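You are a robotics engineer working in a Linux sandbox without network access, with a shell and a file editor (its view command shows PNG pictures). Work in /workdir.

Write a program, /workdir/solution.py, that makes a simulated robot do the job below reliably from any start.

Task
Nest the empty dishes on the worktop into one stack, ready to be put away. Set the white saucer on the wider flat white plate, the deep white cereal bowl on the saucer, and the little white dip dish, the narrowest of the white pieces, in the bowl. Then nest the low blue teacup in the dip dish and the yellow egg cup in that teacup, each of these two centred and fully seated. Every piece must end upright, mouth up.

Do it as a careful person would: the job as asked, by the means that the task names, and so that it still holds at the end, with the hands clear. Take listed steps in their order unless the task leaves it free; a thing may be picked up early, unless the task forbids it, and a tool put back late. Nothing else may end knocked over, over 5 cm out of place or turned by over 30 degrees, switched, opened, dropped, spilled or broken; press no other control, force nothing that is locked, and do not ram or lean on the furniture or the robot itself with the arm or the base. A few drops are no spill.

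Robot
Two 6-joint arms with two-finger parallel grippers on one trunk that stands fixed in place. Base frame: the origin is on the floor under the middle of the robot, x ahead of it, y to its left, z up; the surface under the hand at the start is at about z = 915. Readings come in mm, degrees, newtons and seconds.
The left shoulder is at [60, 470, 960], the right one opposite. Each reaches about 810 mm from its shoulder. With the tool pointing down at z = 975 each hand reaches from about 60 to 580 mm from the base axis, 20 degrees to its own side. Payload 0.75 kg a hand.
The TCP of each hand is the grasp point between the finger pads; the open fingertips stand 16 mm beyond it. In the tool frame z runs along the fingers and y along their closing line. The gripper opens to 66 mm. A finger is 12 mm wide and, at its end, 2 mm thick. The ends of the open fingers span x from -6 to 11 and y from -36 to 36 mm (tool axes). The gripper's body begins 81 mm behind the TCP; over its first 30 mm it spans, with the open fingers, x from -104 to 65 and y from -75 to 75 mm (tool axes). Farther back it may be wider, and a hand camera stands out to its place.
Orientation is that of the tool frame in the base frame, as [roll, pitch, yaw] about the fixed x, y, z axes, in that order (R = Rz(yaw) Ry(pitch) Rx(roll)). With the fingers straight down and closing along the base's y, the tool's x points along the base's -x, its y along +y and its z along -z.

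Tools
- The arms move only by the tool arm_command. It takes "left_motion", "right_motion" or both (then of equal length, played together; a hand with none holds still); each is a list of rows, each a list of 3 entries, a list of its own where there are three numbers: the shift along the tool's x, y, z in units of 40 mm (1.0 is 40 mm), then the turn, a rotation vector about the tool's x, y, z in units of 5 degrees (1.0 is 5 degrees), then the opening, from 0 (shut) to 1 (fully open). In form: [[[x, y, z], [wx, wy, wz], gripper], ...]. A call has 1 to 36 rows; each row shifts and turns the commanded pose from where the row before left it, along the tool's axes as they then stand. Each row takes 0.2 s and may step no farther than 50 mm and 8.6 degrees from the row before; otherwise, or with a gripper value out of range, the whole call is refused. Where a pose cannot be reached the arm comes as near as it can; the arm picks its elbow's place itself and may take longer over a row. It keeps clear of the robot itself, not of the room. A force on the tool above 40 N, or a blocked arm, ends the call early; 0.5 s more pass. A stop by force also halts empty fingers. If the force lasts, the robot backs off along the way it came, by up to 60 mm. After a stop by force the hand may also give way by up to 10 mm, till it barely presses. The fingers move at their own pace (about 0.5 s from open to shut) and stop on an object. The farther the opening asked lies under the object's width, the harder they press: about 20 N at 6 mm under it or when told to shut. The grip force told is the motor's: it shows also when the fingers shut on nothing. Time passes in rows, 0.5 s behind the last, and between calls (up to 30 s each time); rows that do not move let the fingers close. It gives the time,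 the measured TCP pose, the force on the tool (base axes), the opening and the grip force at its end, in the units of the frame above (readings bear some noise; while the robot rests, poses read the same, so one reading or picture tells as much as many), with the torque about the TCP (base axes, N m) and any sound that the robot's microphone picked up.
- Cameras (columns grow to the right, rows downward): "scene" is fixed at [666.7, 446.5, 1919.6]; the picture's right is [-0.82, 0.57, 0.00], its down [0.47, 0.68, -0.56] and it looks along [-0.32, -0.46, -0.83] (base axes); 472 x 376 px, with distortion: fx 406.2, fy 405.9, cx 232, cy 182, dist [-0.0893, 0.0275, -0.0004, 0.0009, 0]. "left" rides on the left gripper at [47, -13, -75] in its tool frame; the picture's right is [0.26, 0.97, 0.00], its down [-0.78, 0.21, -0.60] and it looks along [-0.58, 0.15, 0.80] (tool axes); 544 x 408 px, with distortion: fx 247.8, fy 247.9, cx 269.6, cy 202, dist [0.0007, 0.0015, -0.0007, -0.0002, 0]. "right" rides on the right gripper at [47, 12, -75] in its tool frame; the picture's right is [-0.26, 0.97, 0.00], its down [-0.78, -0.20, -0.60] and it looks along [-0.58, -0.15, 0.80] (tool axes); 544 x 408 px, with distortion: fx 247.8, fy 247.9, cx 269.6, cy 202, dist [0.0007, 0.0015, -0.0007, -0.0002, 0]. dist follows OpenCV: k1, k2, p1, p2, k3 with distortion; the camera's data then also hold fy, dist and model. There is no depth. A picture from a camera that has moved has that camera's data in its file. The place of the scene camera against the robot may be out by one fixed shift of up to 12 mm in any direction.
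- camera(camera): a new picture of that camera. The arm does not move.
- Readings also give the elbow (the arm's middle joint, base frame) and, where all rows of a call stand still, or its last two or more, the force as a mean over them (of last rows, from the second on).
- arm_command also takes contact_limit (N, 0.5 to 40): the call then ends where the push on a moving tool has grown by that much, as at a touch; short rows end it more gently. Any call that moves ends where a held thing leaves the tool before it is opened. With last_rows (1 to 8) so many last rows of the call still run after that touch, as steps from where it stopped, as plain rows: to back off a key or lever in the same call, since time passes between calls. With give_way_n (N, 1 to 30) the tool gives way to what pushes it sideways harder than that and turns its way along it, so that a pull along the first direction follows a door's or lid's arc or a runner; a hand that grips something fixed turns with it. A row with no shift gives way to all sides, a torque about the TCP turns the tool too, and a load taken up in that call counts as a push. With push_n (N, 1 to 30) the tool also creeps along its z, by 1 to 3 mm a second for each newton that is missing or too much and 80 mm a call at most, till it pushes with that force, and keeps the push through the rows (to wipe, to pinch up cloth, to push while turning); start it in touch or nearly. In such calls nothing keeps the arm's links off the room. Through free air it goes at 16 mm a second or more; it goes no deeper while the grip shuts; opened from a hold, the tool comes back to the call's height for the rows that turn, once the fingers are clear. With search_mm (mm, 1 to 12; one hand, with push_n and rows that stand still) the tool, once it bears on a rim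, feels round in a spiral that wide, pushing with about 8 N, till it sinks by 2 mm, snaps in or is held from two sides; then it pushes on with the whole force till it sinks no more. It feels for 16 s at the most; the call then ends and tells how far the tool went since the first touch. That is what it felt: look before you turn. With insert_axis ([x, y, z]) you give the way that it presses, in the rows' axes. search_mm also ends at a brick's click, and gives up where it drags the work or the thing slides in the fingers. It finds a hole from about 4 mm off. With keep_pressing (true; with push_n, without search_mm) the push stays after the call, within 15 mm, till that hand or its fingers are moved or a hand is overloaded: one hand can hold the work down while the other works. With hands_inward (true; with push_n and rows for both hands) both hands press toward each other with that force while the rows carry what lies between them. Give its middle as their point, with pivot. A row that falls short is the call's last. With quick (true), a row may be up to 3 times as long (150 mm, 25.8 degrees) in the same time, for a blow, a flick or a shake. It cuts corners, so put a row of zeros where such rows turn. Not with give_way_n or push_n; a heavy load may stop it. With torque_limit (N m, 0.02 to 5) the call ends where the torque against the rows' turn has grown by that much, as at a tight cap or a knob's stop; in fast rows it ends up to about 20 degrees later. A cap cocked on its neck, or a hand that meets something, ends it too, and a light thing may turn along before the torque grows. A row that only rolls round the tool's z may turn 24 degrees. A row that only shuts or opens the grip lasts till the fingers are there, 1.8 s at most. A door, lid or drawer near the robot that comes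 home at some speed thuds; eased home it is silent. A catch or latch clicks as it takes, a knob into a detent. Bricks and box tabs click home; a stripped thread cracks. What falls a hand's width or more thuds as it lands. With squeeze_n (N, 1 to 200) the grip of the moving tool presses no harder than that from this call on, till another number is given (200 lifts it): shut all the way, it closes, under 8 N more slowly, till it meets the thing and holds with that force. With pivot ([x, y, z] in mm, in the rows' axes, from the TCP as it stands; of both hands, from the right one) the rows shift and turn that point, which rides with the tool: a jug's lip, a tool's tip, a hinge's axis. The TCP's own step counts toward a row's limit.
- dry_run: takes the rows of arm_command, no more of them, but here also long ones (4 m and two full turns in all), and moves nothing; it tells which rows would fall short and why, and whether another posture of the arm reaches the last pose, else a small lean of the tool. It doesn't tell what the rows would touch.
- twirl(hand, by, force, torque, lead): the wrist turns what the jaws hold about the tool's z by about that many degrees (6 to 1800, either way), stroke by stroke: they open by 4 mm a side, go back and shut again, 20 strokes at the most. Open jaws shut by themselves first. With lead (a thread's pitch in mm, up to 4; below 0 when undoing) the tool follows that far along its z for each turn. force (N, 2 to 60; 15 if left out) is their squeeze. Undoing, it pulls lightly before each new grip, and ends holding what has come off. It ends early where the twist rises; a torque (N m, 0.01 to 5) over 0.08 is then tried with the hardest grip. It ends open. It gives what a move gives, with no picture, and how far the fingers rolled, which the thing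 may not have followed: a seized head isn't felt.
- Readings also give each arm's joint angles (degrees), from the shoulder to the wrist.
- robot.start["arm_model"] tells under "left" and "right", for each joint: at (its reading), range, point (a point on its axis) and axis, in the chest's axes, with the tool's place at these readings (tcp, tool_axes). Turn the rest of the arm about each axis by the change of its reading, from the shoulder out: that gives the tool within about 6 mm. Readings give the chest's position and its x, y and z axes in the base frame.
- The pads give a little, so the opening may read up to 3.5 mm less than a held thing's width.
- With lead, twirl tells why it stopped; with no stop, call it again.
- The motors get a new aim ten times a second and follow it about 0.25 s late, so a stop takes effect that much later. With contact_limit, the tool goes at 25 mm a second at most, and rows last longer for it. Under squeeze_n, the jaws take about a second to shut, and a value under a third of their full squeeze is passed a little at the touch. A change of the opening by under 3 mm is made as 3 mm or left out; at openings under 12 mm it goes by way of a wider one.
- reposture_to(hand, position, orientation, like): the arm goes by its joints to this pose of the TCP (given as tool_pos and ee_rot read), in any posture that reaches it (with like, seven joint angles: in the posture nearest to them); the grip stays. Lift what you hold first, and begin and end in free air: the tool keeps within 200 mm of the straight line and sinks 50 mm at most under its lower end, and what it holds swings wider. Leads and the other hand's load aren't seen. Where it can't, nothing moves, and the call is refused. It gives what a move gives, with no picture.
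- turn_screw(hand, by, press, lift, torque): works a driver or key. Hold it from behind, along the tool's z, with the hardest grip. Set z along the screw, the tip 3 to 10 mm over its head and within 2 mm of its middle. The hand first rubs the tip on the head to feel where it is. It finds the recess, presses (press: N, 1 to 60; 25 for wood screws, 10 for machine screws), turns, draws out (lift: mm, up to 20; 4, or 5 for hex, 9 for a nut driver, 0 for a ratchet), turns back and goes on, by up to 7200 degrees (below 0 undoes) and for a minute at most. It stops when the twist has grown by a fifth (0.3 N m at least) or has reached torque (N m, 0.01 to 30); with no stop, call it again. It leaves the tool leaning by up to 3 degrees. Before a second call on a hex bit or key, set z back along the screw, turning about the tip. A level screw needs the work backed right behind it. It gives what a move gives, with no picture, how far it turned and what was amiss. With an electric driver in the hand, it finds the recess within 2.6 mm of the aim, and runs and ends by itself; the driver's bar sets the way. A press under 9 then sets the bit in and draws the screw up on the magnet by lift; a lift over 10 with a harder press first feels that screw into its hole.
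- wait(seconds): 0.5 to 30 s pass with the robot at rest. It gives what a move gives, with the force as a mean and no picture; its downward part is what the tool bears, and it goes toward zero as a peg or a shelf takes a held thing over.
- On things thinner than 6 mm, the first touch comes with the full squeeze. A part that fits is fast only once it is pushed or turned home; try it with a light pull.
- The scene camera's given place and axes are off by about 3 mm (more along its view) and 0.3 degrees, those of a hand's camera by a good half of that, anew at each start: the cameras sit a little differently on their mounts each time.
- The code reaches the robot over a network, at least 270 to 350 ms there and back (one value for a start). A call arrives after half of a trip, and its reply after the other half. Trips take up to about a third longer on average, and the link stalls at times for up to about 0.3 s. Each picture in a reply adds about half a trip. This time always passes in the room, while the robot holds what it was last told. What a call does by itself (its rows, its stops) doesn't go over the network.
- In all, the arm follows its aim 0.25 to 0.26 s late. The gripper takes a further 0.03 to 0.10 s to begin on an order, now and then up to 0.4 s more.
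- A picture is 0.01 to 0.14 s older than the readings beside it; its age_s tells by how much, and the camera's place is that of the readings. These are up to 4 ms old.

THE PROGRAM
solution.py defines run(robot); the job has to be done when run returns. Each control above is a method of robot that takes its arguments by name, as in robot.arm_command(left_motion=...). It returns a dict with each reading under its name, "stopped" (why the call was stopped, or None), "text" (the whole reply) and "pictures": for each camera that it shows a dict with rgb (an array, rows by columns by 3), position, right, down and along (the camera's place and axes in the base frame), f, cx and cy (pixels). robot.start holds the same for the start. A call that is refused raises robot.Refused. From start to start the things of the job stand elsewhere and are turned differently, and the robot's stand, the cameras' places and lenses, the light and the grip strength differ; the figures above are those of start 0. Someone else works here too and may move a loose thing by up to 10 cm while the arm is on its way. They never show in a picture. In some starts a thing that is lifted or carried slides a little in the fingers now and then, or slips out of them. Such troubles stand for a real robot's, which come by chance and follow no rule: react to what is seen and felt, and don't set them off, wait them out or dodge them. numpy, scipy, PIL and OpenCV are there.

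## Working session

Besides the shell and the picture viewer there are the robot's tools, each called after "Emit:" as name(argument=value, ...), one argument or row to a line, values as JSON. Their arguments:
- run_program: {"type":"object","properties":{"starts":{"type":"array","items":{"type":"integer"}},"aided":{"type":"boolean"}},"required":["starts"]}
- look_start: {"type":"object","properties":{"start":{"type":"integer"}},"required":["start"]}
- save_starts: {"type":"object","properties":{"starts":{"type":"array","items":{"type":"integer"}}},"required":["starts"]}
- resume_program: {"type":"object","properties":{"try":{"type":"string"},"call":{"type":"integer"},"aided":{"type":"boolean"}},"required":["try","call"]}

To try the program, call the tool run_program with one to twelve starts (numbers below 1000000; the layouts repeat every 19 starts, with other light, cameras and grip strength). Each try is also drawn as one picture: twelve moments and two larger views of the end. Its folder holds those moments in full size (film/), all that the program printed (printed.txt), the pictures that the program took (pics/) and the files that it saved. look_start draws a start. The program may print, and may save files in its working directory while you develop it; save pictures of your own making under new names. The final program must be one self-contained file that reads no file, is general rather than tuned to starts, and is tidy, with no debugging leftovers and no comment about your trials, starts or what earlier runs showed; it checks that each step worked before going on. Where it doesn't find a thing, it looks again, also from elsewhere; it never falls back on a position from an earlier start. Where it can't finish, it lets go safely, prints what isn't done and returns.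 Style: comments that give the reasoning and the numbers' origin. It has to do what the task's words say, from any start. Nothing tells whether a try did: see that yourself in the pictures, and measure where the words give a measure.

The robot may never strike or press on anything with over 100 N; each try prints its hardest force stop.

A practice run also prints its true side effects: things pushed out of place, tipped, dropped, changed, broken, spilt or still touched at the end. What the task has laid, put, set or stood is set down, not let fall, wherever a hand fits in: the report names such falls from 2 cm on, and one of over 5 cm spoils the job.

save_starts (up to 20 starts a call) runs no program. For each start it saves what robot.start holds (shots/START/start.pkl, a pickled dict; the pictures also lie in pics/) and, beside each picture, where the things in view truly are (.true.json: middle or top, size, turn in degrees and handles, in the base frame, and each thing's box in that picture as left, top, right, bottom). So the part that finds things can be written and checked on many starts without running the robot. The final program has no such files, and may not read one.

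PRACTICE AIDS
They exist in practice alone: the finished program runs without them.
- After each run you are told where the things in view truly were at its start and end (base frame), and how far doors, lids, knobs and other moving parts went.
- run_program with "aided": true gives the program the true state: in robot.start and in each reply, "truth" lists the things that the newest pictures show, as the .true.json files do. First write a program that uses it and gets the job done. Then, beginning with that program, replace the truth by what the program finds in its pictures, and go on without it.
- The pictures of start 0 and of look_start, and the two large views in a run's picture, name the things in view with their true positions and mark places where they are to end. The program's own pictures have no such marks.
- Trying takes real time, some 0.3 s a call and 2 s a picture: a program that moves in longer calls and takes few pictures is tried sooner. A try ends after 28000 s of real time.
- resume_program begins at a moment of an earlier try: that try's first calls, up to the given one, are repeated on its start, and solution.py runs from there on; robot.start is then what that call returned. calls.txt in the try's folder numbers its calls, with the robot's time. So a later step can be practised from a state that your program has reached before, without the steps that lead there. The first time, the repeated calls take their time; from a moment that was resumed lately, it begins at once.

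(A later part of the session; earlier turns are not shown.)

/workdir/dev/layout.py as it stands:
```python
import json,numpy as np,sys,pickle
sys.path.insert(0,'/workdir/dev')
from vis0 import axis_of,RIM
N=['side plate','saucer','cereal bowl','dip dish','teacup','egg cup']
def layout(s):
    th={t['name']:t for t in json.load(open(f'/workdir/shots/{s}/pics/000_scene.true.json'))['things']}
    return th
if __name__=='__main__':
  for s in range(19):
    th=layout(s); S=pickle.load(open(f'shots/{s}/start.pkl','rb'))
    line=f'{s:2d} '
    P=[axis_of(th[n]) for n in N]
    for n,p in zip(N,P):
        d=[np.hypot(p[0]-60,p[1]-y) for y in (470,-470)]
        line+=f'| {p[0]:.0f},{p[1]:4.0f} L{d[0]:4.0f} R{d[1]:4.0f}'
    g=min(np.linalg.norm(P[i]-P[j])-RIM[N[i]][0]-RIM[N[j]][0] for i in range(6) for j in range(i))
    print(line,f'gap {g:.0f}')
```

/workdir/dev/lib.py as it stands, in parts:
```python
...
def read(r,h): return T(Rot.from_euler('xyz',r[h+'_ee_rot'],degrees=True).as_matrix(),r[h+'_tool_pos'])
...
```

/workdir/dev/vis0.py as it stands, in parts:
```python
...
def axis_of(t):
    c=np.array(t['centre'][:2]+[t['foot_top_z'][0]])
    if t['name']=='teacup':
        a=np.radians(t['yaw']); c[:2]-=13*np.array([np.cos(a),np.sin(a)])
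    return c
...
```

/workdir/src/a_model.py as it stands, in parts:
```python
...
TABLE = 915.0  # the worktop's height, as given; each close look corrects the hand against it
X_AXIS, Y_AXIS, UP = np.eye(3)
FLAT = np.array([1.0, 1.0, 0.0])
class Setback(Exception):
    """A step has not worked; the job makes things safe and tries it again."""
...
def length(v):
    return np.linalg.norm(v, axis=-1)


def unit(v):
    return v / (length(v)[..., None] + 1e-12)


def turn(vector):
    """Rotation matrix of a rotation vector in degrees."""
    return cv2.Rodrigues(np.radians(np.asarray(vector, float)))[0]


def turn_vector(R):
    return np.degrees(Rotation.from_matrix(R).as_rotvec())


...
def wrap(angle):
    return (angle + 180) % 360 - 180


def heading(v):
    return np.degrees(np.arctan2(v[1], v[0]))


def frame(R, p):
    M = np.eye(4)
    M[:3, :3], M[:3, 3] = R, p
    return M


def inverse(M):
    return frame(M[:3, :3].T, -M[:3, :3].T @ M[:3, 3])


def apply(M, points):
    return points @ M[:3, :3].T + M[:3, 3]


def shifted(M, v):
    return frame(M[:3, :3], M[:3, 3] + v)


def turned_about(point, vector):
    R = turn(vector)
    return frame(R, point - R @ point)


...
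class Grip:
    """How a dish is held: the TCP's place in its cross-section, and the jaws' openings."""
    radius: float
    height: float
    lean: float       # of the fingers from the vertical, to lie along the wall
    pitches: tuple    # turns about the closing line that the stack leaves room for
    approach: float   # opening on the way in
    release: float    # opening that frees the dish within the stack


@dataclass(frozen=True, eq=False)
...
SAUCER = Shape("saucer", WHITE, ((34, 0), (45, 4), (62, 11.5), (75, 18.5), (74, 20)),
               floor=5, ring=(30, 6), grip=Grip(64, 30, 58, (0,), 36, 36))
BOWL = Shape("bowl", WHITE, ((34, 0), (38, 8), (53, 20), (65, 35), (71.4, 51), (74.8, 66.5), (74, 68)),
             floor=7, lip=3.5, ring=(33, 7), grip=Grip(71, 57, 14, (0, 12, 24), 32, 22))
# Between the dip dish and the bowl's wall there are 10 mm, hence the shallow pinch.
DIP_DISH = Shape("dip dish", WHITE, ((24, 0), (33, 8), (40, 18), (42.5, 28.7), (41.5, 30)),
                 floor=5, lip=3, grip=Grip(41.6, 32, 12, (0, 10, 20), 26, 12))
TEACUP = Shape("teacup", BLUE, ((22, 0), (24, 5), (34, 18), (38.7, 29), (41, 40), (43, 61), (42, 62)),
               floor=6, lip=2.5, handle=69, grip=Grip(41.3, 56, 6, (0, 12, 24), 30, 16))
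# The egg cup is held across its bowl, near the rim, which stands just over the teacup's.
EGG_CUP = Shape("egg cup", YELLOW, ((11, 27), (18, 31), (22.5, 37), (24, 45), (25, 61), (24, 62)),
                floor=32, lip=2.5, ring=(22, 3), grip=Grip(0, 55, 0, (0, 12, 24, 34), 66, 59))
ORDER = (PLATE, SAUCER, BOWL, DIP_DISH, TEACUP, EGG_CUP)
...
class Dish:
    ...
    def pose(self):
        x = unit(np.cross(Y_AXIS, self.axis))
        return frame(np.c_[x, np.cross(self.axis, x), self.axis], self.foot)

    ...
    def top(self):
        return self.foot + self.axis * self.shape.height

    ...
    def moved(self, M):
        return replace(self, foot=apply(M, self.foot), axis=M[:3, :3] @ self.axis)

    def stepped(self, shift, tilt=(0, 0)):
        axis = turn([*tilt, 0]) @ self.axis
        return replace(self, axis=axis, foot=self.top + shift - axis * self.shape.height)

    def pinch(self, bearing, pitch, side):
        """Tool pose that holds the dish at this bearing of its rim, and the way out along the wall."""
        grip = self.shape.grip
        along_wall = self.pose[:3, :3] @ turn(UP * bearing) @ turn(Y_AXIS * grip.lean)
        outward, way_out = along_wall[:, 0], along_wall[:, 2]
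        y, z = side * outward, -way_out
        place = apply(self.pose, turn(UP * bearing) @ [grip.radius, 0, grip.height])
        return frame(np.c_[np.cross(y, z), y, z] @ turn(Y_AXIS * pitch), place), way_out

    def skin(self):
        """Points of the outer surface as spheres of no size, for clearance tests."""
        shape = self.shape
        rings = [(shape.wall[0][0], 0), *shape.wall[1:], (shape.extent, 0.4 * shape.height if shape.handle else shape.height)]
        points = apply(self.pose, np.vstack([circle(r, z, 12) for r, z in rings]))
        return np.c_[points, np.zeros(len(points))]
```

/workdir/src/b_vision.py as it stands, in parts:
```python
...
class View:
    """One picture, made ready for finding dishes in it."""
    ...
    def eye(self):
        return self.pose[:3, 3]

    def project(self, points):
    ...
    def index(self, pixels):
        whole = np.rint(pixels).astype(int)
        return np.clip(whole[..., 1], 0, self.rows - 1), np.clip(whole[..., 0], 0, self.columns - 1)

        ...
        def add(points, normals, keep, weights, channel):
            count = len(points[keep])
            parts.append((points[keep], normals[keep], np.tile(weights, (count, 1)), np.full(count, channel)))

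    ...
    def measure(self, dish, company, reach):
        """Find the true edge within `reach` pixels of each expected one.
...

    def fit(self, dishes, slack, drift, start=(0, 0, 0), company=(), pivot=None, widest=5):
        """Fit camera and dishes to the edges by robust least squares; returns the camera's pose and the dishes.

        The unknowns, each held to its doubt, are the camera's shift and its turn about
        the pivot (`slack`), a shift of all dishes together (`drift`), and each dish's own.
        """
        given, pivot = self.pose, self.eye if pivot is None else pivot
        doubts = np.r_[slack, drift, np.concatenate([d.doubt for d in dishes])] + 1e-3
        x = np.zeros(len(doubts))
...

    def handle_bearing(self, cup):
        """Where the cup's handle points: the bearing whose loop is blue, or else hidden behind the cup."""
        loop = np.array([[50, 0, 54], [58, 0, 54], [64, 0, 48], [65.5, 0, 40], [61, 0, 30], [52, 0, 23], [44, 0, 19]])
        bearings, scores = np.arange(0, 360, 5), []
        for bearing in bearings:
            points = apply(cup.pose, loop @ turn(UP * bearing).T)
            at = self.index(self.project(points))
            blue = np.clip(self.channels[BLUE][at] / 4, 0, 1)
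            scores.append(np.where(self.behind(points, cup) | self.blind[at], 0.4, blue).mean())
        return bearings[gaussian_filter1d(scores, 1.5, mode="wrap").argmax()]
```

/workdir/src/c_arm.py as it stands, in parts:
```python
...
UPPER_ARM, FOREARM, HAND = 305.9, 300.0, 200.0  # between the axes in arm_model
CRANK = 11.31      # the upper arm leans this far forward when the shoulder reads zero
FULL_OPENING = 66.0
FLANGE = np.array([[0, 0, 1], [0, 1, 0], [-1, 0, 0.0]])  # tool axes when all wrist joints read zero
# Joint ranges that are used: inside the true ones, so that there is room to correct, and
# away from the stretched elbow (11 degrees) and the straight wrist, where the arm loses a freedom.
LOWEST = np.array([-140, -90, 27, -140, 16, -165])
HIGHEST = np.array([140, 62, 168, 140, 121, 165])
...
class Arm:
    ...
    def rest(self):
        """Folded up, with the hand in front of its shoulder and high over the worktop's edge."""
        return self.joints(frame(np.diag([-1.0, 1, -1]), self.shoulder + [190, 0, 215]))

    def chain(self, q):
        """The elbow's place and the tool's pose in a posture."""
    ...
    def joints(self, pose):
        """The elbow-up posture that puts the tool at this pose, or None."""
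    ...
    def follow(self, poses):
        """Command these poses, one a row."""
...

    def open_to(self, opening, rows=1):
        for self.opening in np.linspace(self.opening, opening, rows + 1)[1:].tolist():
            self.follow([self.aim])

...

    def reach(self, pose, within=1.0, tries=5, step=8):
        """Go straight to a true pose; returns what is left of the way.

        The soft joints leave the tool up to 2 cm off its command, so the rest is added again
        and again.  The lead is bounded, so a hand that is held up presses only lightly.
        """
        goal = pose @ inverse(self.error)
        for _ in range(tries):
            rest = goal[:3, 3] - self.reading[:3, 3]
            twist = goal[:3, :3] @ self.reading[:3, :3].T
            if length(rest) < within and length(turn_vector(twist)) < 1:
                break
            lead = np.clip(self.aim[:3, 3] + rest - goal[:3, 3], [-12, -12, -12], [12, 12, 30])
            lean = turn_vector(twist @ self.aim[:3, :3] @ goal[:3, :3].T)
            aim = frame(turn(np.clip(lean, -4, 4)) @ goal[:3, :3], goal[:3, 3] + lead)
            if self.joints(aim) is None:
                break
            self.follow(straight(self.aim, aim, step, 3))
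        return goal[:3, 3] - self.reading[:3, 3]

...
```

```bash
cd /workdir; python3 - <<'E'
import re
p='src/a_model.py'; s=open(p).read()
s=s.replace('''    lean: float       # of the fingers from the vertical, to lie along the wall
    pitches: tuple    # turns about the closing line that the stack leaves room for
    approach: float   # opening on the way in
    release: float    # opening that frees the dish within the stack
''','''    lean: float       # of the fingers from the vertical, to lie along the wall
    slope: float      # of their way in and out, from the vertical
    pitch: tuple      # most turn about the closing line: within the stack, and on the bare worktop
    approach: float   # opening on the way in
    release: float    # opening that frees the dish within the stack
''')
s=s.replace("Grip(64, 30, 58, (0,), 36, 36)","Grip(64, 30, 58, 70, (0, 0), 36, 36)")
s=s.replace("Grip(71, 57, 14, (0, 12, 24), 32, 22)","Grip(71, 57, 14, 12, (36, 48), 32, 22)")
s=s.replace("Grip(41.6, 32, 12, (0, 10, 20), 26, 12)","Grip(41.6, 32, 12, 6, (24, 48), 26, 12)")
s=s.replace("Grip(41.3, 56, 6, (0, 12, 24), 30, 16)","Grip(41.3, 56, 6, 4, (36, 48), 30, 16)")
s=s.replace("Grip(0, 55, 0, (0, 12, 24, 34), 66, 59)","Grip(0, 55, 0, 0, (36, 72), 66, 59)")
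old=s[s.index("    def pinch("):s.index("    def skin(")]
new='''    def pinch(self, bearing, pitch, side):
        """Tool pose that holds the dish at this bearing of its rim, and the fingers' way out of it."""
        grip, section = self.shape.grip, self.pose[:3, :3] @ turn(UP * bearing)
        outward, _, along_wall = (section @ turn(Y_AXIS * grip.lean)).T
        y, z = side * outward, -along_wall
        R = np.c_[np.cross(y, z), y, z] @ turn(Y_AXIS * pitch)
        return frame(R, self.foot + section @ [grip.radius, 0, grip.height]), section @ turn(Y_AXIS * grip.slope) @ UP

'''
s=s.replace(old,new)
open(p,'w').write(s)

p='src/b_vision.py'; s=open(p).read()
old=s[s.index("    def fit("):s.index("    def handle_bearing(")]
new='''    def fit(self, dishes, slack, pivot, shift=(0, 0, 0), company=(), widest=5):
        """Fit camera and dishes to the edges by robust least squares; returns the camera's pose and the dishes.

        The worktop is the datum.  So the camera may rise and tilt about the pivot, by about its
        `slack` (mm, degrees), while the dishes slide on the top together, beginning at `shift`;
        besides, each of them may move within its own doubt.
        """
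        given, dishes = self.pose, [d.stepped(FLAT * shift) for d in dishes]
        doubts = np.r_[slack, slack[1], 30, 30, np.concatenate([d.doubt for d in dishes])] + 1e-3
        x = np.zeros(len(doubts))
        x[0] = -shift[2]

        def state():
            self.pose = shifted(turned_about(pivot, [*x[1:3], 0]), UP * x[0]) @ given
            return [d.stepped(own[:3] + [*x[3:5], 0], own[3:]) for d, own in zip(dishes, x[5:].reshape(-1, 5))]

        for reach in np.r_[np.arange(widest, 2, -1), 2.5, 2, 2, 2]:
            now, rows, rated = state(), [], []
            for i, dish in enumerate(now):
                points, normals, offsets, strength, dish = self.measure(dish, [*now, *company], reach)
                pixels = self.project(points)
                by_shift = np.stack([((self.project(points + 0.1 * e) - pixels) * normals).sum(1) / 0.1
                                     for e in np.eye(3)], 1)
                by_tilt = [np.radians(np.cross(points - about, by_shift))[:, :2] for about in (pivot, dish.top)]
                J = np.zeros((len(points), len(x)))
                J[:, :5] = np.c_[-by_shift[:, 2], -by_tilt[0], by_shift[:, :2]]
                J[:, 5 + 5 * i:10 + 5 * i] = np.c_[by_shift, by_tilt[1]]
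                rows.append((J, offsets, strength))
                rated.append(dish)
            J, offsets, strength = (np.concatenate(r) for r in zip(*rows))
            step = np.zeros(len(x))
            for _ in range(4):
                # Neighbouring points err together, so each counts as less sure than it is.
                w = strength / (1 + ((offsets - J @ step) / (0.3 * reach)) ** 2) / (0.8 * reach) ** 2
                step = np.linalg.solve(J.T @ (J * w[:, None]) + np.diag(doubts ** -2.0),
                                       J.T @ (w * offsets) - x / doubts ** 2)
            x += step
        final, found = state(), self.pose
        self.pose = given
        return found, [replace(d, match=r.match, seen=r.seen) for d, r in zip(final, rated)]

'''
s=s.replace(old,new)
open(p,'w').write(s)

p='src/c_arm.py'; s=open(p).read()
s=s.replace("LOWEST = np.array([-140, -90, 27, -140, 16, -165])","LOWEST = np.array([-140, -90, 37, -140, 16, -165])")
old=s[s.index("    def open_to("):s.index("    def reach(")]
new='''    def open_to(self, opening, steps=1):
        for between in np.linspace(self.opening, opening, steps + 1)[1:]:
            self.opening = float(between)
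            self.follow([self.aim])

    def bent_way(self, pose):
        """Poses from the present one to this one, evenly spaced in the joints."""
        now, then = self.posture, self.joints(pose)
        return [self.chain(q)[1] for q in np.linspace(now, then, int(abs(then - now).max() / 4) + 2)]

    def level_ways(self, pose):
        """Straight ways to this pose that keep a load level, turning it one way round or the other."""
        start = self.reading
        yaw = heading(pose[:3, :3] @ start[:3, :3].T @ X_AXIS)
        rest = turn_vector(turn(UP * -yaw) @ pose[:3, :3] @ start[:3, :3].T)
        way = pose[:3, 3] - start[:3, 3]
        for angle in (yaw, yaw - np.copysign(360, yaw)):
            shares = np.linspace(0, 1, int(max(length(way) / 20, abs(angle) / 6)) + 2)
            yield [self.within_reach(frame(turn(UP * angle * s) @ turn(rest * s) @ start[:3, :3], start[:3, 3] + way * s))
                   for s in shares]

    def within_reach(self, pose):
        """The pose, drawn toward the shoulder if the elbow would have to stretch."""
        way = pose[:3, 3] - pose[:3, 2] * HAND - self.shoulder
        excess = length(way[:2]) - np.sqrt(LONGEST ** 2 - way[2] ** 2)
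        return shifted(pose, -unit(way * FLAT) * max(excess, 0))

'''
s=s.replace(old,new)
s=s.replace("FULL_OPENING = 66.0\n","FULL_OPENING = 66.0\nLONGEST = 600.0    # from shoulder to wrist, with the elbow still bent by 16 degrees\n")
s=s.replace('''        return self.joints(frame(np.diag([-1.0, 1, -1]), self.shoulder + [190, 0, 215]))''','''        return frame(np.diag([-1.0, 1, -1]), self.shoulder + [190, 0, 215])''')
open(p,'w').write(s)
E
python3 - <<'E'
import pickle,numpy as np
S=pickle.load(open('/workdir/shots/0/start.pkl','rb'))
print(S.keys()); print(S['arm_model']['left']); print(S['arm_model']['right']['point'])
for s in range(0,19):
    S=pickle.load(open(f'/workdir/shots/{s}/start.pkl','rb'))
    print(s,S['chest position'],S['chest axes'][0],S['left_tool_pos'],S['right_tool_pos'],np.round(S['pictures']['scene']['position']))
E
```

```text
dict_keys(['stopped', 'text', 'clock', 'left_tool_pos', 'left_ee_rot', 'left_ft_force', 'left_moment', 'left_grip_width', 'left_grip_force', 'left_joint angles', 'left_elbow', 'right_tool_pos', 'right_ee_rot', 'right_ft_force', 'right_moment', 'right_grip_width', 'right_grip_force', 'right_joint angles', 'right_elbow', 'chest position', 'chest axes', 'pictures', 'arm_model'])
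{'at': [-0.11, -19.0, 0.0, 89.99, 0.07, 109.53, -0.19], 'range': [[-175.0, 175.0], [-104.0, 70.0], [0.0, 0.0], [2.0, 178.0], [-175.0, 175.0], [-105.0, 126.0], [-175.0, 175.0]], 'point': [[60.0, 470.0, -48.1], [60.0, 470.0, 0.0], [60.0, 470.0, 0.0], [18.6, 469.9, 303.0], [207.7, 470.3, 368.2], [302.3, 470.5, 400.8], [301.3, 470.3, 296.0]], 'axis': [[0.0, 0.0, -1.0], [-0.0019, 1.0, 0.0], [0.0, 0.0, 0.0], [-0.0019, 1.0, 0.0], [-0.9455, -0.0018, -0.3257], [-0.0015, 1.0, -0.0012], [0.0091, 0.0012, 1.0]], 'slides': [False, False, False, False, False, False, False], 'tcp': [300.5, 470.2, 201.0], 'tool_axes': [[-1.0, 0.001, 0.0083], [0.001, 1.0, -0.0012], [-0.0083, -0.0012, -1.0]]}
[[60.0, -470.0, -48.0], [60.0, -470.0, 0.0], [60.0, -470.0, 0.0], [87.7, -438.3, 302.9], [211.7, -296.7, 370.6], [273.7, -225.9, 404.4], [272.9, -226.2, 299.7]]
0 [-0.1, 0.0, 959.8] [1.0, 0.0, 0.0] [300.4, 470.2, 1160.9] [272.3, -226.6, 1164.6] [ 667.  446. 1920.]
1 [0.0, -0.0, 959.9] [1.0, -0.0002, 0.0] [301.7, 186.6, 1163.4] [265.8, -116.5, 1163.8] [ 651.  580. 1813.]
2 [-0.1, 0.1, 959.9] [1.0, 0.0, 0.0] [278.2, 83.5, 1163.2] [258.8, -131.3, 1164.3] [ 565. -832. 1596.]
3 [-0.1, -0.0, 960.0] [1.0, 0.0, 0.0] [275.6, 93.9, 1163.1] [256.4, -135.3, 1164.3] [ 316. 1006. 1844.]
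4 [0.2, -0.2, 960.2] [1.0, 0.0, 0.0] [276.0, 90.5, 1163.0] [276.7, -88.6, 1162.6] [ 711.  637. 1745.]
5 [-0.2, 0.1, 960.2] [1.0, 0.0, 0.0] [291.0, 202.8, 1186.3] [300.5, -470.2, 1158.2] [  51. -601. 1793.]
6 [-0.1, -0.2, 960.0] [1.0, -0.0002, 0.0] [272.0, 102.9, 1163.8] [304.3, -182.0, 1163.9] [ 365.  499. 1800.]
7 [0.0, 0.0, 960.0] [1.0, -0.0002, 0.0] [277.7, 86.5, 1163.0] [258.5, -132.1, 1164.2] [ 476.  563. 1865.]
8 [-0.0, 0.1, 960.0] [1.0, -0.0002, 0.0] [300.8, 470.1, 1160.6] [288.8, -206.1, 1164.6] [ 649. -722. 1696.]
9 [-0.0, -0.1, 959.8] [1.0, -0.0002, 0.0] [300.5, 470.4, 1161.9] [291.4, -300.6, 1164.7] [ 502. -593. 1846.]
10 [-0.1, 0.1, 959.9] [1.0, 0.0, 0.0] [300.0, 469.1, 1160.0] [306.6, -178.3, 1164.2] [ 441.  695. 1733.]
11 [-0.1, 0.0, 960.2] [1.0, 0.0, 0.0] [300.2, 469.3, 1157.5] [306.3, -178.3, 1163.6] [ 692.  719. 1614.]
12 [-0.1, 0.0, 960.0] [1.0, -0.0002, 0.0] [300.5, 470.5, 1160.0] [293.3, -199.0, 1164.1] [ 630.  604. 1844.]
13 [0.1, 0.1, 960.0] [1.0, 0.0, 0.0] [295.1, 196.6, 1164.2] [275.7, -90.6, 1163.0] [ 567.  707. 1573.]
14 [-0.0, -0.0, 960.2] [1.0, 0.0, 0.0] [300.5, 470.2, 1160.7] [254.9, -139.0, 1164.3] [ 580.  644. 1755.]
15 [-0.1, -0.1, 959.9] [1.0, 0.0, 0.0] [256.9, 134.4, 1163.9] [300.6, -470.3, 1158.1] [-120.  827. 2024.]
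16 [0.0, -0.0, 960.2] [1.0, 0.0, 0.0] [277.5, 86.8, 1163.4] [267.2, -111.7, 1163.8] [ 749.  620. 1696.]
17 [0.1, -0.0, 960.1] [1.0, 0.0, 0.0] [281.6, 214.4, 1164.4] [300.5, -470.1, 1158.2] [ 563.  696. 1695.]
18 [-0.0, -0.1, 960.0] [1.0, 0.0, 0.0] [315.9, 440.1, 1164.7] [300.4, -469.4, 1158.5] [-771.  458. 2006.]
```

```bash
cd /workdir; cat > src/c_arm.py <<'E'
# ---------------------------------------------------------------- the arms

UPPER_ARM, FOREARM, HAND = 305.9, 300.0, 200.0  # between the axes in arm_model
CRANK = 11.31    # the upper arm leans this far forward when the shoulder reads zero
LONGEST = 602.0  # from shoulder to wrist, with the elbow still bent by 13 degrees
FULL_OPENING = 66.0
FLANGE = np.array([[0, 0, 1], [0, 1, 0], [-1, 0, 0.0]])  # tool axes when all wrist joints read zero
DOWNWARD = np.diag([-1.0, 1, -1])                        # tool axes with the fingers straight down
# Joint ranges that are planned with: inside the true ones, so that there is room to correct, and
# away from the stretched elbow (11 degrees) and the straight wrist, where the arm loses a freedom.
LOWEST = np.array([-140, -90, 37, -140, 16, -160])
HIGHEST = np.array([140, 62, 168, 140, 121, 160])
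# Spheres (x, y, z, radius) in the tool frame, from the given spans: rail, camera, its bracket, wrist.
BODY = np.array([(0, y, -96, 17) for y in (-60, -30, 0, 30, 60)]
                + [(50, 0, -85, 20), (-45, 0, -120, 25), (-82, 0, -130, 28), (0, 0, -135, 35), (0, 0, -195, 42)], float)
# A finger is a thin triangle that widens from its tip; y counts from its inner face.
FINGER = np.array([(0, 1, 13, 3), (0, 2, 0, 6), (7, 4, -15, 7), (-7, 4, -15, 7), (12, 7, -35, 9), (-12, 7, -35, 9),
                   (15, 9, -58, 12), (-15, 9, -58, 12)], float)


def straight(a, b, step, twist):
    """Poses from a (left out) to b, no more than `step` mm and `twist` degrees apart."""
    vector, way = turn_vector(b[:3, :3] @ a[:3, :3].T), b[:3, 3] - a[:3, 3]
    count = int(np.ceil(max(length(way) / step, length(vector) / twist, 1)))
    return [frame(turn(vector * s) @ a[:3, :3], a[:3, 3] + way * s) for s in np.arange(1, count + 1) / count]


def strain(q):
    """How awkward a posture is: zero when it is easy, more than 50 outside the planned ranges."""
    if q is None:
        return np.inf
    margins = np.minimum(q - LOWEST, HIGHEST - q) / [20, 15, 20, 40, 20, 30]
    return (np.maximum(1 - margins, 0) ** 2).sum() + 50 * (margins < 0).sum()


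class Arm:
    """One arm.  Its methods deal in true poses, as far as the hand's camera has shown them."""

    def __init__(self, robot, side):
        self.robot, self.side, self.reply = robot, side, robot.start
        self.shoulder = np.add(robot.start["chest position"], robot.start["arm_model"][side]["point"][1])
        self.rest = frame(DOWNWARD, self.shoulder + [190, 0, 215])  # folded up, high over the top's edge
        self.command = self.reading  # what the next row starts from
        self.error = np.eye(4)       # the true tool pose against the reading, as last seen
        self.mount = inverse(self.reading) @ View(robot.start["pictures"][side]).pose
        self.opening = FULL_OPENING
        self.load = None             # the held dish, in the tool frame

    @property
    def reading(self):
        R = Rotation.from_euler("xyz", self.reply[self.side + "_ee_rot"], degrees=True).as_matrix()
        return frame(R, self.reply[self.side + "_tool_pos"])

    @property
    def pose(self):
        return self.reading @ self.error

    @property
    def aim(self):
        return self.command @ self.error

    @property
    def posture(self):
        """The joint angles, all counted right-handed; the left arm reads three of them mirrored."""
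        sign = -1 if self.side == "left" else 1
        return np.delete(self.reply[self.side + "_joint angles"], 2) * [sign, 1, 1, sign, 1, sign]

    def chain(self, q):
        """The elbow's place and the tool's pose in a posture."""
        R = turn(UP * q[0])
        elbow = self.shoulder + R @ turn(Y_AXIS * (q[1] + CRANK)) @ UP * UPPER_ARM
        R = R @ turn(Y_AXIS * (q[1] + q[2] - 90))
        wrist = elbow + R @ X_AXIS * FOREARM
        R = R @ turn(X_AXIS * q[3]) @ turn(Y_AXIS * q[4]) @ turn(X_AXIS * q[5]) @ FLANGE
        return elbow, frame(R, wrist + R[:, 2] * HAND) @ self.error

    def to_wrist(self, pose):
        return apply(pose @ inverse(self.error), -HAND * UP) - self.shoulder

    def joints(self, pose):
        """The elbow-up posture that puts the tool at this pose, or None."""
        way = self.to_wrist(pose)
        span = length(way)
        if not 60 < span < UPPER_ARM + FOREARM:
            return None
        at_shoulder, at_elbow = np.degrees(np.arccos([
            (UPPER_ARM ** 2 + span ** 2 - FOREARM ** 2) / (2 * UPPER_ARM * span),
            (UPPER_ARM ** 2 + FOREARM ** 2 - span ** 2) / (2 * UPPER_ARM * FOREARM)]))
        yaw = heading(way)
        shoulder = 90 - np.degrees(np.arcsin(way[2] / span)) - at_shoulder - CRANK
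        elbow = 180 - at_elbow + CRANK
        forearm = turn(UP * yaw) @ turn(Y_AXIS * (shoulder + elbow - 90))
        W = forearm.T @ pose[:3, :3] @ self.error[:3, :3].T @ FLANGE.T
        wrist = np.arctan2(W[1, 0], -W[2, 0]), np.arccos(np.clip(W[0, 0], -1, 1)), np.arctan2(W[0, 1], W[0, 2])
        return np.r_[yaw, shoulder, elbow, np.degrees(wrist)]

    def within_reach(self, pose):
        """The pose, drawn toward the shoulder if the elbow would have to stretch."""
        way = self.to_wrist(pose)
        excess = length(way[:2]) - np.sqrt(max(LONGEST ** 2 - way[2] ** 2, 0))
        return shifted(pose, -unit(way * FLAT) * max(excess, 0))

    def spheres(self, pose, opening=FULL_OPENING):
        """Fingers, gripper and forearm at this pose, as spheres (x, y, z, radius)."""
        finger = FINGER + [0, opening / 2, 0, 0]
        spheres = np.vstack([finger, finger * [1, -1, 1, 1], BODY])
        spheres[:, :3] = apply(pose, spheres[:, :3])
        return spheres

    def bent_way(self, pose):
        """Poses from the present one to this one, evenly spaced in the joints."""
        now, then = self.posture, self.joints(self.within_reach(pose))
        return [self.chain(q)[1] for q in np.linspace(now, then, int(abs(then - now).max() / 4) + 2)]

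    def level_way(self, pose):
        """The straight way to this pose that keeps a load level, turning it the easier way round."""
        start, ways = self.pose, []
        yaw = heading(pose[:3, :3] @ start[:3, :3].T @ X_AXIS)
        tilt = turn_vector(turn(UP * -yaw) @ pose[:3, :3] @ start[:3, :3].T)
        shift = pose[:3, 3] - start[:3, 3]
        for angle in (yaw, yaw - np.copysign(360, yaw)):
            shares = np.linspace(0, 1, int(max(length(shift) / 20, abs(angle) / 6)) + 2)
            ways.append([frame(turn(UP * angle * s) @ turn(tilt * s) @ start[:3, :3], start[:3, 3] + shift * s)
                         for s in shares])
        return min(ways, key=lambda way: max(strain(self.joints(self.within_reach(p))) for p in way))

    def follow(self, poses):
        """Command these poses, a row or more to each."""
        steps = [self.command]
        for pose in poses:
            steps += straight(steps[-1], self.within_reach(pose) @ inverse(self.error), 45, 8)
        for first in range(0, len(steps) - 1, 36):
            rows = []
            for step in steps[first + 1:first + 37]:
                change, self.command = inverse(self.command) @ step, step
                rows.append([(change[:3, 3] / 40).tolist(), (turn_vector(change[:3, :3]) / 5).tolist(),
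                             self.opening / FULL_OPENING])
            self.reply = self.robot.arm_command(**{self.side + "_motion": rows})
            if self.reply["stopped"]:
                self.command = self.reading  # a stop resets the commanded pose
                raise Setback(self.reply["stopped"])

    def open_to(self, opening, steps=1):
        for between in np.linspace(self.opening, opening, steps + 1)[1:]:
            self.opening = float(between)
            self.follow([self.aim])

    def led(self, pose):
        """The command that should bring the tool to this pose, if it goes on trailing as it does now.

        The lead is bounded, so a hand that is held up presses only lightly.
        """
        lead = np.clip(self.aim[:3, 3] - self.pose[:3, 3], [-12, -12, -12], [12, 12, 30])
        lean = np.clip(turn_vector(self.aim[:3, :3] @ self.pose[:3, :3].T), -4, 4)
        return frame(turn(lean) @ pose[:3, :3], pose[:3, 3] + lead)

    def glide(self, poses):
        """Pass through these poses; with a load, pause now and then to make up for the sag."""
        count = 10 if self.load else 36
        for first in range(0, len(poses), count):
            self.follow([self.led(pose) for pose in poses[first:first + count]])

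    def reach(self, pose, within=1.0, tries=5, step=8):
        """Go straight to a pose, adding again and again what the soft joints leave of the way."""
        for _ in range(tries):
            rest = inverse(self.pose) @ pose
            if length(rest[:3, 3]) < within and length(turn_vector(rest[:3, :3])) < within:
                break
            self.follow(straight(self.aim, self.led(pose), step, 3))
        return pose[:3, 3] - self.pose[:3, 3]

    def picture(self):
        """A new picture, placed where the camera is believed to be."""
        view = View(self.robot.camera(camera=self.side)["pictures"][self.side])
        view.pose = self.pose @ self.mount
        return view

    def correct(self, view, camera_pose):
        view.pose = camera_pose
        self.error = inverse(self.reading) @ camera_pose @ inverse(self.mount)


E
cat > src/d_plan.py <<'E'
# ---------------------------------------------------------------- planning

HEADROOM = 30              # kept on every way: the joints sag by up to 2 cm, the readings err by 1 cm
STANDOFF = 45              # the last look at a dish is taken from this far out along the fingers' way
CLUTTER_TOP = TABLE + 285  # over the tallest things at the back, kettle and bottles


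@dataclass(frozen=True)
class Hold:
    """A way for an arm to hold a dish; being round, the dish offers it at any bearing."""
    arm: Arm
    pitch: float
    side: int


class Worktop:
    """What is known to stand where, and the room that this leaves."""

    def __init__(self, arms):
        self.arms = arms
        self.loose = {}   # the dishes that stand alone, by shape
        self.stack = []   # plate first
        self.places = []  # each dish that has been seen, wherever it stood

    @property
    def seat(self):
        """Where the next dish's foot is to stand."""
        return self.stack[-1].foot + UP * self.stack[-1].shape.floor

    def gap(self, spheres, ignored=()):
        """The spheres' least distance from the arms' bases and the dishes, all taken as upright cylinders."""
        cylinders = [(d.top, d.shape.extent) for d in (*self.stack, *self.loose.values()) if d.shape not in ignored]
        cylinders += [(arm.shoulder + UP * 60, 90) for arm in self.arms]
        tops, radii = (np.array(c) for c in zip(*cylinders))
        out = length(spheres[:, None, :2] - tops[:, :2]) - radii
        over = spheres[:, None, 2] - tops[:, 2]
        return (np.where((out > 0) & (over > 0), np.hypot(out, over), np.maximum(out, over)) - spheres[:, 3:]).min()

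    @staticmethod
    def height(spheres):
        return (spheres[:, 2] - spheres[:, 3]).min() - TABLE

    def overhang(self, spheres):
        """How far the spheres reach back among the tub, rack and other things that are not modelled.

        Sure to be free is only the front of the top and a wedge that opens from each dish toward the robot.
        """
        x, y, z, radius = spheres.T
        free = np.full(len(x), 380.0)
        for dish in self.places:
            aside = np.maximum(abs(y - dish.foot[1]) - max(dish.shape.radius, 45), 0)
            free = np.maximum(free, dish.foot[0] + max(dish.shape.radius + 12, 55) - 1.5 * aside)
        return np.where(z - radius < CLUTTER_TOP, x + radius - free, -100).max()

    def crowding(self, spheres, ignored=()):
        return (max(HEADROOM - self.gap(spheres, ignored), 0) / 12) ** 2 + (max(self.overhang(spheres) + 10, 0) / 12) ** 2

    def best_bearing(self, hold, dish, bearings, ignored, hover):
        """The easiest of these bearings for having the fingers on the dish and for coming and going: cost, bearing."""
        best = np.inf, None
        for bearing in bearings:
            pose, way_out = dish.pinch(bearing, hold.pitch, hold.side)
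            poses = pose, shifted(pose, way_out * STANDOFF), shifted(pose, UP * hover)
            postures = [hold.arm.joints(p) for p in poses]
            cost = max(map(strain, postures))
            if cost < min(best[0], 50):
                # Short reaches sag least, and a wrist near its middle is ready for the next turn.
                cost += (length(hold.arm.to_wrist(pose)) / 700) ** 4 + (postures[0][5] / 200) ** 2
                cost += max(self.crowding(hold.arm.spheres(p, dish.shape.grip.approach), ignored) for p in poses[:2])
                if cost < best[0]:
                    best = cost, bearing
        return best

    def to_pick(self, hold, dish, handle=None):
        """Cost and bearing for taking a dish; the fingers keep 50 degrees away from a handle."""
        bearings = [b for b in range(0, 360, 15) if handle is None or abs(wrap(b - handle)) >= 50]
        return self.best_bearing(hold, dish, bearings, [dish.shape], HEADROOM)

    def to_put(self, hold, shape, spot=None):
        """Cost and bearing for standing a dish on the stack, or else on a bare spot."""
        if spot is not None:
            return self.best_bearing(hold, Dish(shape, spot), range(0, 360, 15), [shape], HEADROOM)
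        if abs(hold.pitch) > shape.grip.pitch[0]:
            return np.inf, None
        hover = max(d.top[2] for d in self.stack) + HEADROOM - self.seat[2]
        return self.best_bearing(hold, Dish(shape, self.seat), range(0, 360, 15),
                                 [shape, *(d.shape for d in self.stack)], hover)

    def plan(self, dish, handle=None, spot=None):
        """The easiest hold that takes the dish to the stack or a spot: cost, hold and the bearing to take it at."""
        best = np.inf, None, None
        most = dish.shape.grip.pitch[spot is not None]
        for pitch, arm, side in product(sorted(range(-most, most + 1, 12), key=abs), self.arms, (1, -1)):
            hold, cost, bearing = Hold(arm, pitch, side), (pitch / 36) ** 2, None
            if cost < best[0]:
                extra, bearing = self.to_pick(hold, dish, handle)
                cost += extra
            if cost < best[0]:
                cost += self.to_put(hold, dish.shape, spot)[0]
            if cost < best[0]:
                best = cost, hold, bearing
        return best

    def vantage(self, arm, target, distance, swing_round=0):
        """Cost and pose for having the target in the free part of the hand's picture from about this far."""
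        best = np.inf, None
        ray = arm.mount[:3, :3] @ unit(np.array([0.02, -0.08, 1]))  # between the open fingers, tool frame
        outward = heading(target - arm.shoulder) + swing_round
        for yaw, pitch, stretch in product((0, -30, 30, -60, 60), (-15, 0, 15, 30), (1, 1.25, 1.5, 1.8)):
            R = turn(UP * (outward + yaw)) @ turn(Y_AXIS * -pitch) @ DOWNWARD
            pose = frame(R, target - R @ (arm.mount[:3, 3] + ray * distance * stretch))
            spheres = arm.spheres(pose)
            cost = strain(arm.joints(pose)) + (yaw / 60) ** 2 + (pitch / 30) ** 2 + 4 * (stretch - 1)
            cost += self.crowding(spheres) + (max(90 - self.height(spheres), 0) / 12) ** 2
            if cost < best[0]:
                best = cost, pose
        return best

    def clear_way(self, arm, poses):
        """These poses, drawn back from the clutter and then raised over the dishes just as far as needed."""
        def body(pose):
            spheres = arm.spheres(pose, arm.opening)
            return np.vstack([spheres, arm.load.moved(pose).skin()]) if arm.load else spheres

        def rise(pose):
            for height in range(0, 150, 6):
                spheres = body(arm.within_reach(shifted(pose, UP * height)))
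                if min(self.gap(spheres), self.height(spheres)) >= HEADROOM - 3:
                    break
            return height

        def ramped(needs):
            # Each need holds for 2 cm to either side and then eases off at 45 degrees.
            return (np.array(needs) - np.maximum(abs(marks[:, None] - marks) - 20, 0)).max(1).clip(0)

        marks = np.r_[0, np.cumsum([length(body(a)[:, :3] - body(b)[:, :3]).mean() for a, b in zip(poses, poses[1:])])]
        pulls = ramped([self.overhang(body(pose)) for pose in poses])
        pulls = np.minimum(pulls, 1.5 * np.minimum(marks, marks[-1] - marks))
        poses = [shifted(pose, X_AXIS * -pull) for pose, pull in zip(poses, pulls)]
        return [shifted(pose, UP * height) for pose, height in zip(poses, ramped([rise(pose) for pose in poses]))]


E
cat > dev/build.sh <<'E'
#!/bin/bash
# build.sh [devblock...]
cd /workdir
cat src/a_model.py src/b_vision.py src/c_arm.py src/d_plan.py src/e_job.py "$@" > solution.py
python3 -m py_compile solution.py && wc -l solution.py
E
chmod +x dev/build.sh
cat > dev/tplan.py <<'E'
import sys,pickle,time; sys.path.insert(0,'/workdir/dev')
exec(''.join(open(f'/workdir/src/{n}.py').read() for n in ('a_model','b_vision','c_arm','d_plan')))
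from layout import layout,N,axis_of
class R: pass
for s in range(19):
    r=R(); r.start=pickle.load(open(f'/workdir/shots/{s}/start.pkl','rb')); th=layout(s)
    arms=[Arm(r,'left'),Arm(r,'right')]; W=Worktop(arms)
    ds=[Dish(sh,axis_of(th[n]).astype(float)) for sh,n in zip(ORDER,N)]
    W.stack=[ds[0]]; W.loose={d.shape:d for d in ds[1:]}; W.places=list(ds); line=f'{s:2d}'; t0=time.time()
    for d in ds[1:]:
        c,h,b=W.plan(d,th['teacup']['yaw'] if d.shape is TEACUP else None)
        line+=f' | {c:4.1f} '+(f'{h.arm.side[0]} p{h.pitch:3d} s{h.side:2d} b{b:3d}>{W.to_put(h,d.shape)[1]:3d}' if h else ' '*19)
        del W.loose[d.shape]; W.stack.append(Dish(d.shape,W.seat))
    print(line,f'{time.time()-t0:.1f}s')
E
python3 dev/tplan.py
```

```text
 0 |  0.3 l p  0 s-1 b180>150 |  0.2 r p  0 s 1 b120>195 |  0.3 r p  0 s 1 b150>180 |  inf                     |  1.6 r p-36 s 1 b105>150 0.7s
 1 |  0.1 l p  0 s-1 b210>150 |  0.5 r p  0 s 1 b150>210 |  0.7 r p-12 s 1 b150>195 |  0.6 l p-12 s-1 b195>180 |  inf                     0.7s
 2 |  0.2 l p  0 s-1 b210>150 |  0.5 r p  0 s 1 b165>195 |  0.8 r p-12 s 1 b150>180 |  1.5 l p-36 s-1 b255>195 |  inf                     0.7s
 3 |  0.2 l p  0 s 1 b120>105 |  0.8 r p-12 s-1 b270>255 |  1.8 r p-24 s 1 b135>180 |  1.5 l p-36 s-1 b255>195 |  inf                     0.7s
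 4 |  0.2 l p  0 s-1 b195>165 |  0.7 r p-12 s-1 b255>255 |  1.9 r p-24 s 1 b150>180 |  1.3 l p-24 s-1 b225>180 |  inf                     0.7s
 5 |  0.1 l p  0 s-1 b195>150 |  0.7 r p-12 s-1 b285>270 |  2.0 r p-24 s-1 b270>300 |  0.5 l p-12 s-1 b195>195 |  inf                     0.6s
 6 |  0.2 l p  0 s-1 b180>150 |  0.5 r p  0 s 1 b150>195 |  0.7 r p-12 s 1 b135>195 |  1.2 l p-24 s-1 b225>180 |  inf                     0.7s
 7 |  0.3 l p  0 s-1 b195>150 |  0.3 r p  0 s-1 b255>270 |  0.6 r p  0 s 1 b150>180 |  inf                     |  inf                     0.6s
 8 |  0.4 l p  0 s-1 b195>150 |  0.4 r p  0 s-1 b240>255 |  0.9 r p-12 s 1 b165>180 |  inf                     |  1.4 r p-24 s 1 b135>135 0.7s
 9 |  0.4 r p  0 s 1 b210>180 |  0.3 r p  0 s-1 b240>255 |  0.6 r p-12 s 1 b135>150 |  inf                     |  inf                     0.5s
10 |  0.3 l p  0 s-1 b180>150 |  0.3 r p  0 s 1 b150>195 |  0.5 r p  0 s 1 b150>180 |  1.8 l p-36 s-1 b210>180 |  1.5 r p-36 s 1 b105>135 0.7s
11 |  0.2 l p  0 s-1 b180>150 |  0.4 r p  0 s 1 b150>195 |  0.7 r p-12 s 1 b135>180 |  1.9 l p-36 s-1 b255>195 |  1.7 r p-36 s 1 b105>135 0.7s
12 |  0.6 l p  0 s-1 b180>150 |  0.5 r p  0 s 1 b150>180 |  1.0 r p-12 s 1 b150>180 |  inf                     |  inf                     0.6s
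13 |  0.1 l p  0 s-1 b195>150 |  0.6 r p  0 s 1 b180>225 |  1.1 r p-24 s 1 b150>180 |  0.8 l p-24 s-1 b225>195 |  2.3 l p-36 s-1 b240>210 0.7s
14 |  0.2 l p  0 s-1 b195>150 |  0.3 r p  0 s 1 b150>195 |  0.6 r p-12 s 1 b135>180 |  1.5 l p-36 s-1 b225>195 |  inf                     0.6s
15 |  0.1 l p  0 s-1 b210>150 |  0.5 r p  0 s 1 b165>225 |  1.1 r p-24 s 1 b150>180 |  0.7 l p-12 s-1 b195>195 |  inf                     0.7s
16 |  0.2 l p  0 s-1 b195>150 |  0.5 r p  0 s-1 b270>270 |  0.9 r p-24 s 1 b135>180 |  1.1 l p-24 s-1 b225>195 |  inf                     0.7s
17 |  0.1 l p  0 s-1 b195>165 |  inf                     |  inf                     |  0.7 l p-12 s-1 b225>180 |  inf                     0.7s
18 |  0.1 l p  0 s-1 b270>195 |  0.3 l p  0 s-1 b165>210 |  0.6 l p-12 s-1 b180>225 |  0.4 l p  0 s 1 b180>105 |  1.2 l p-24 s 1 b 75> 75 0.6s
```

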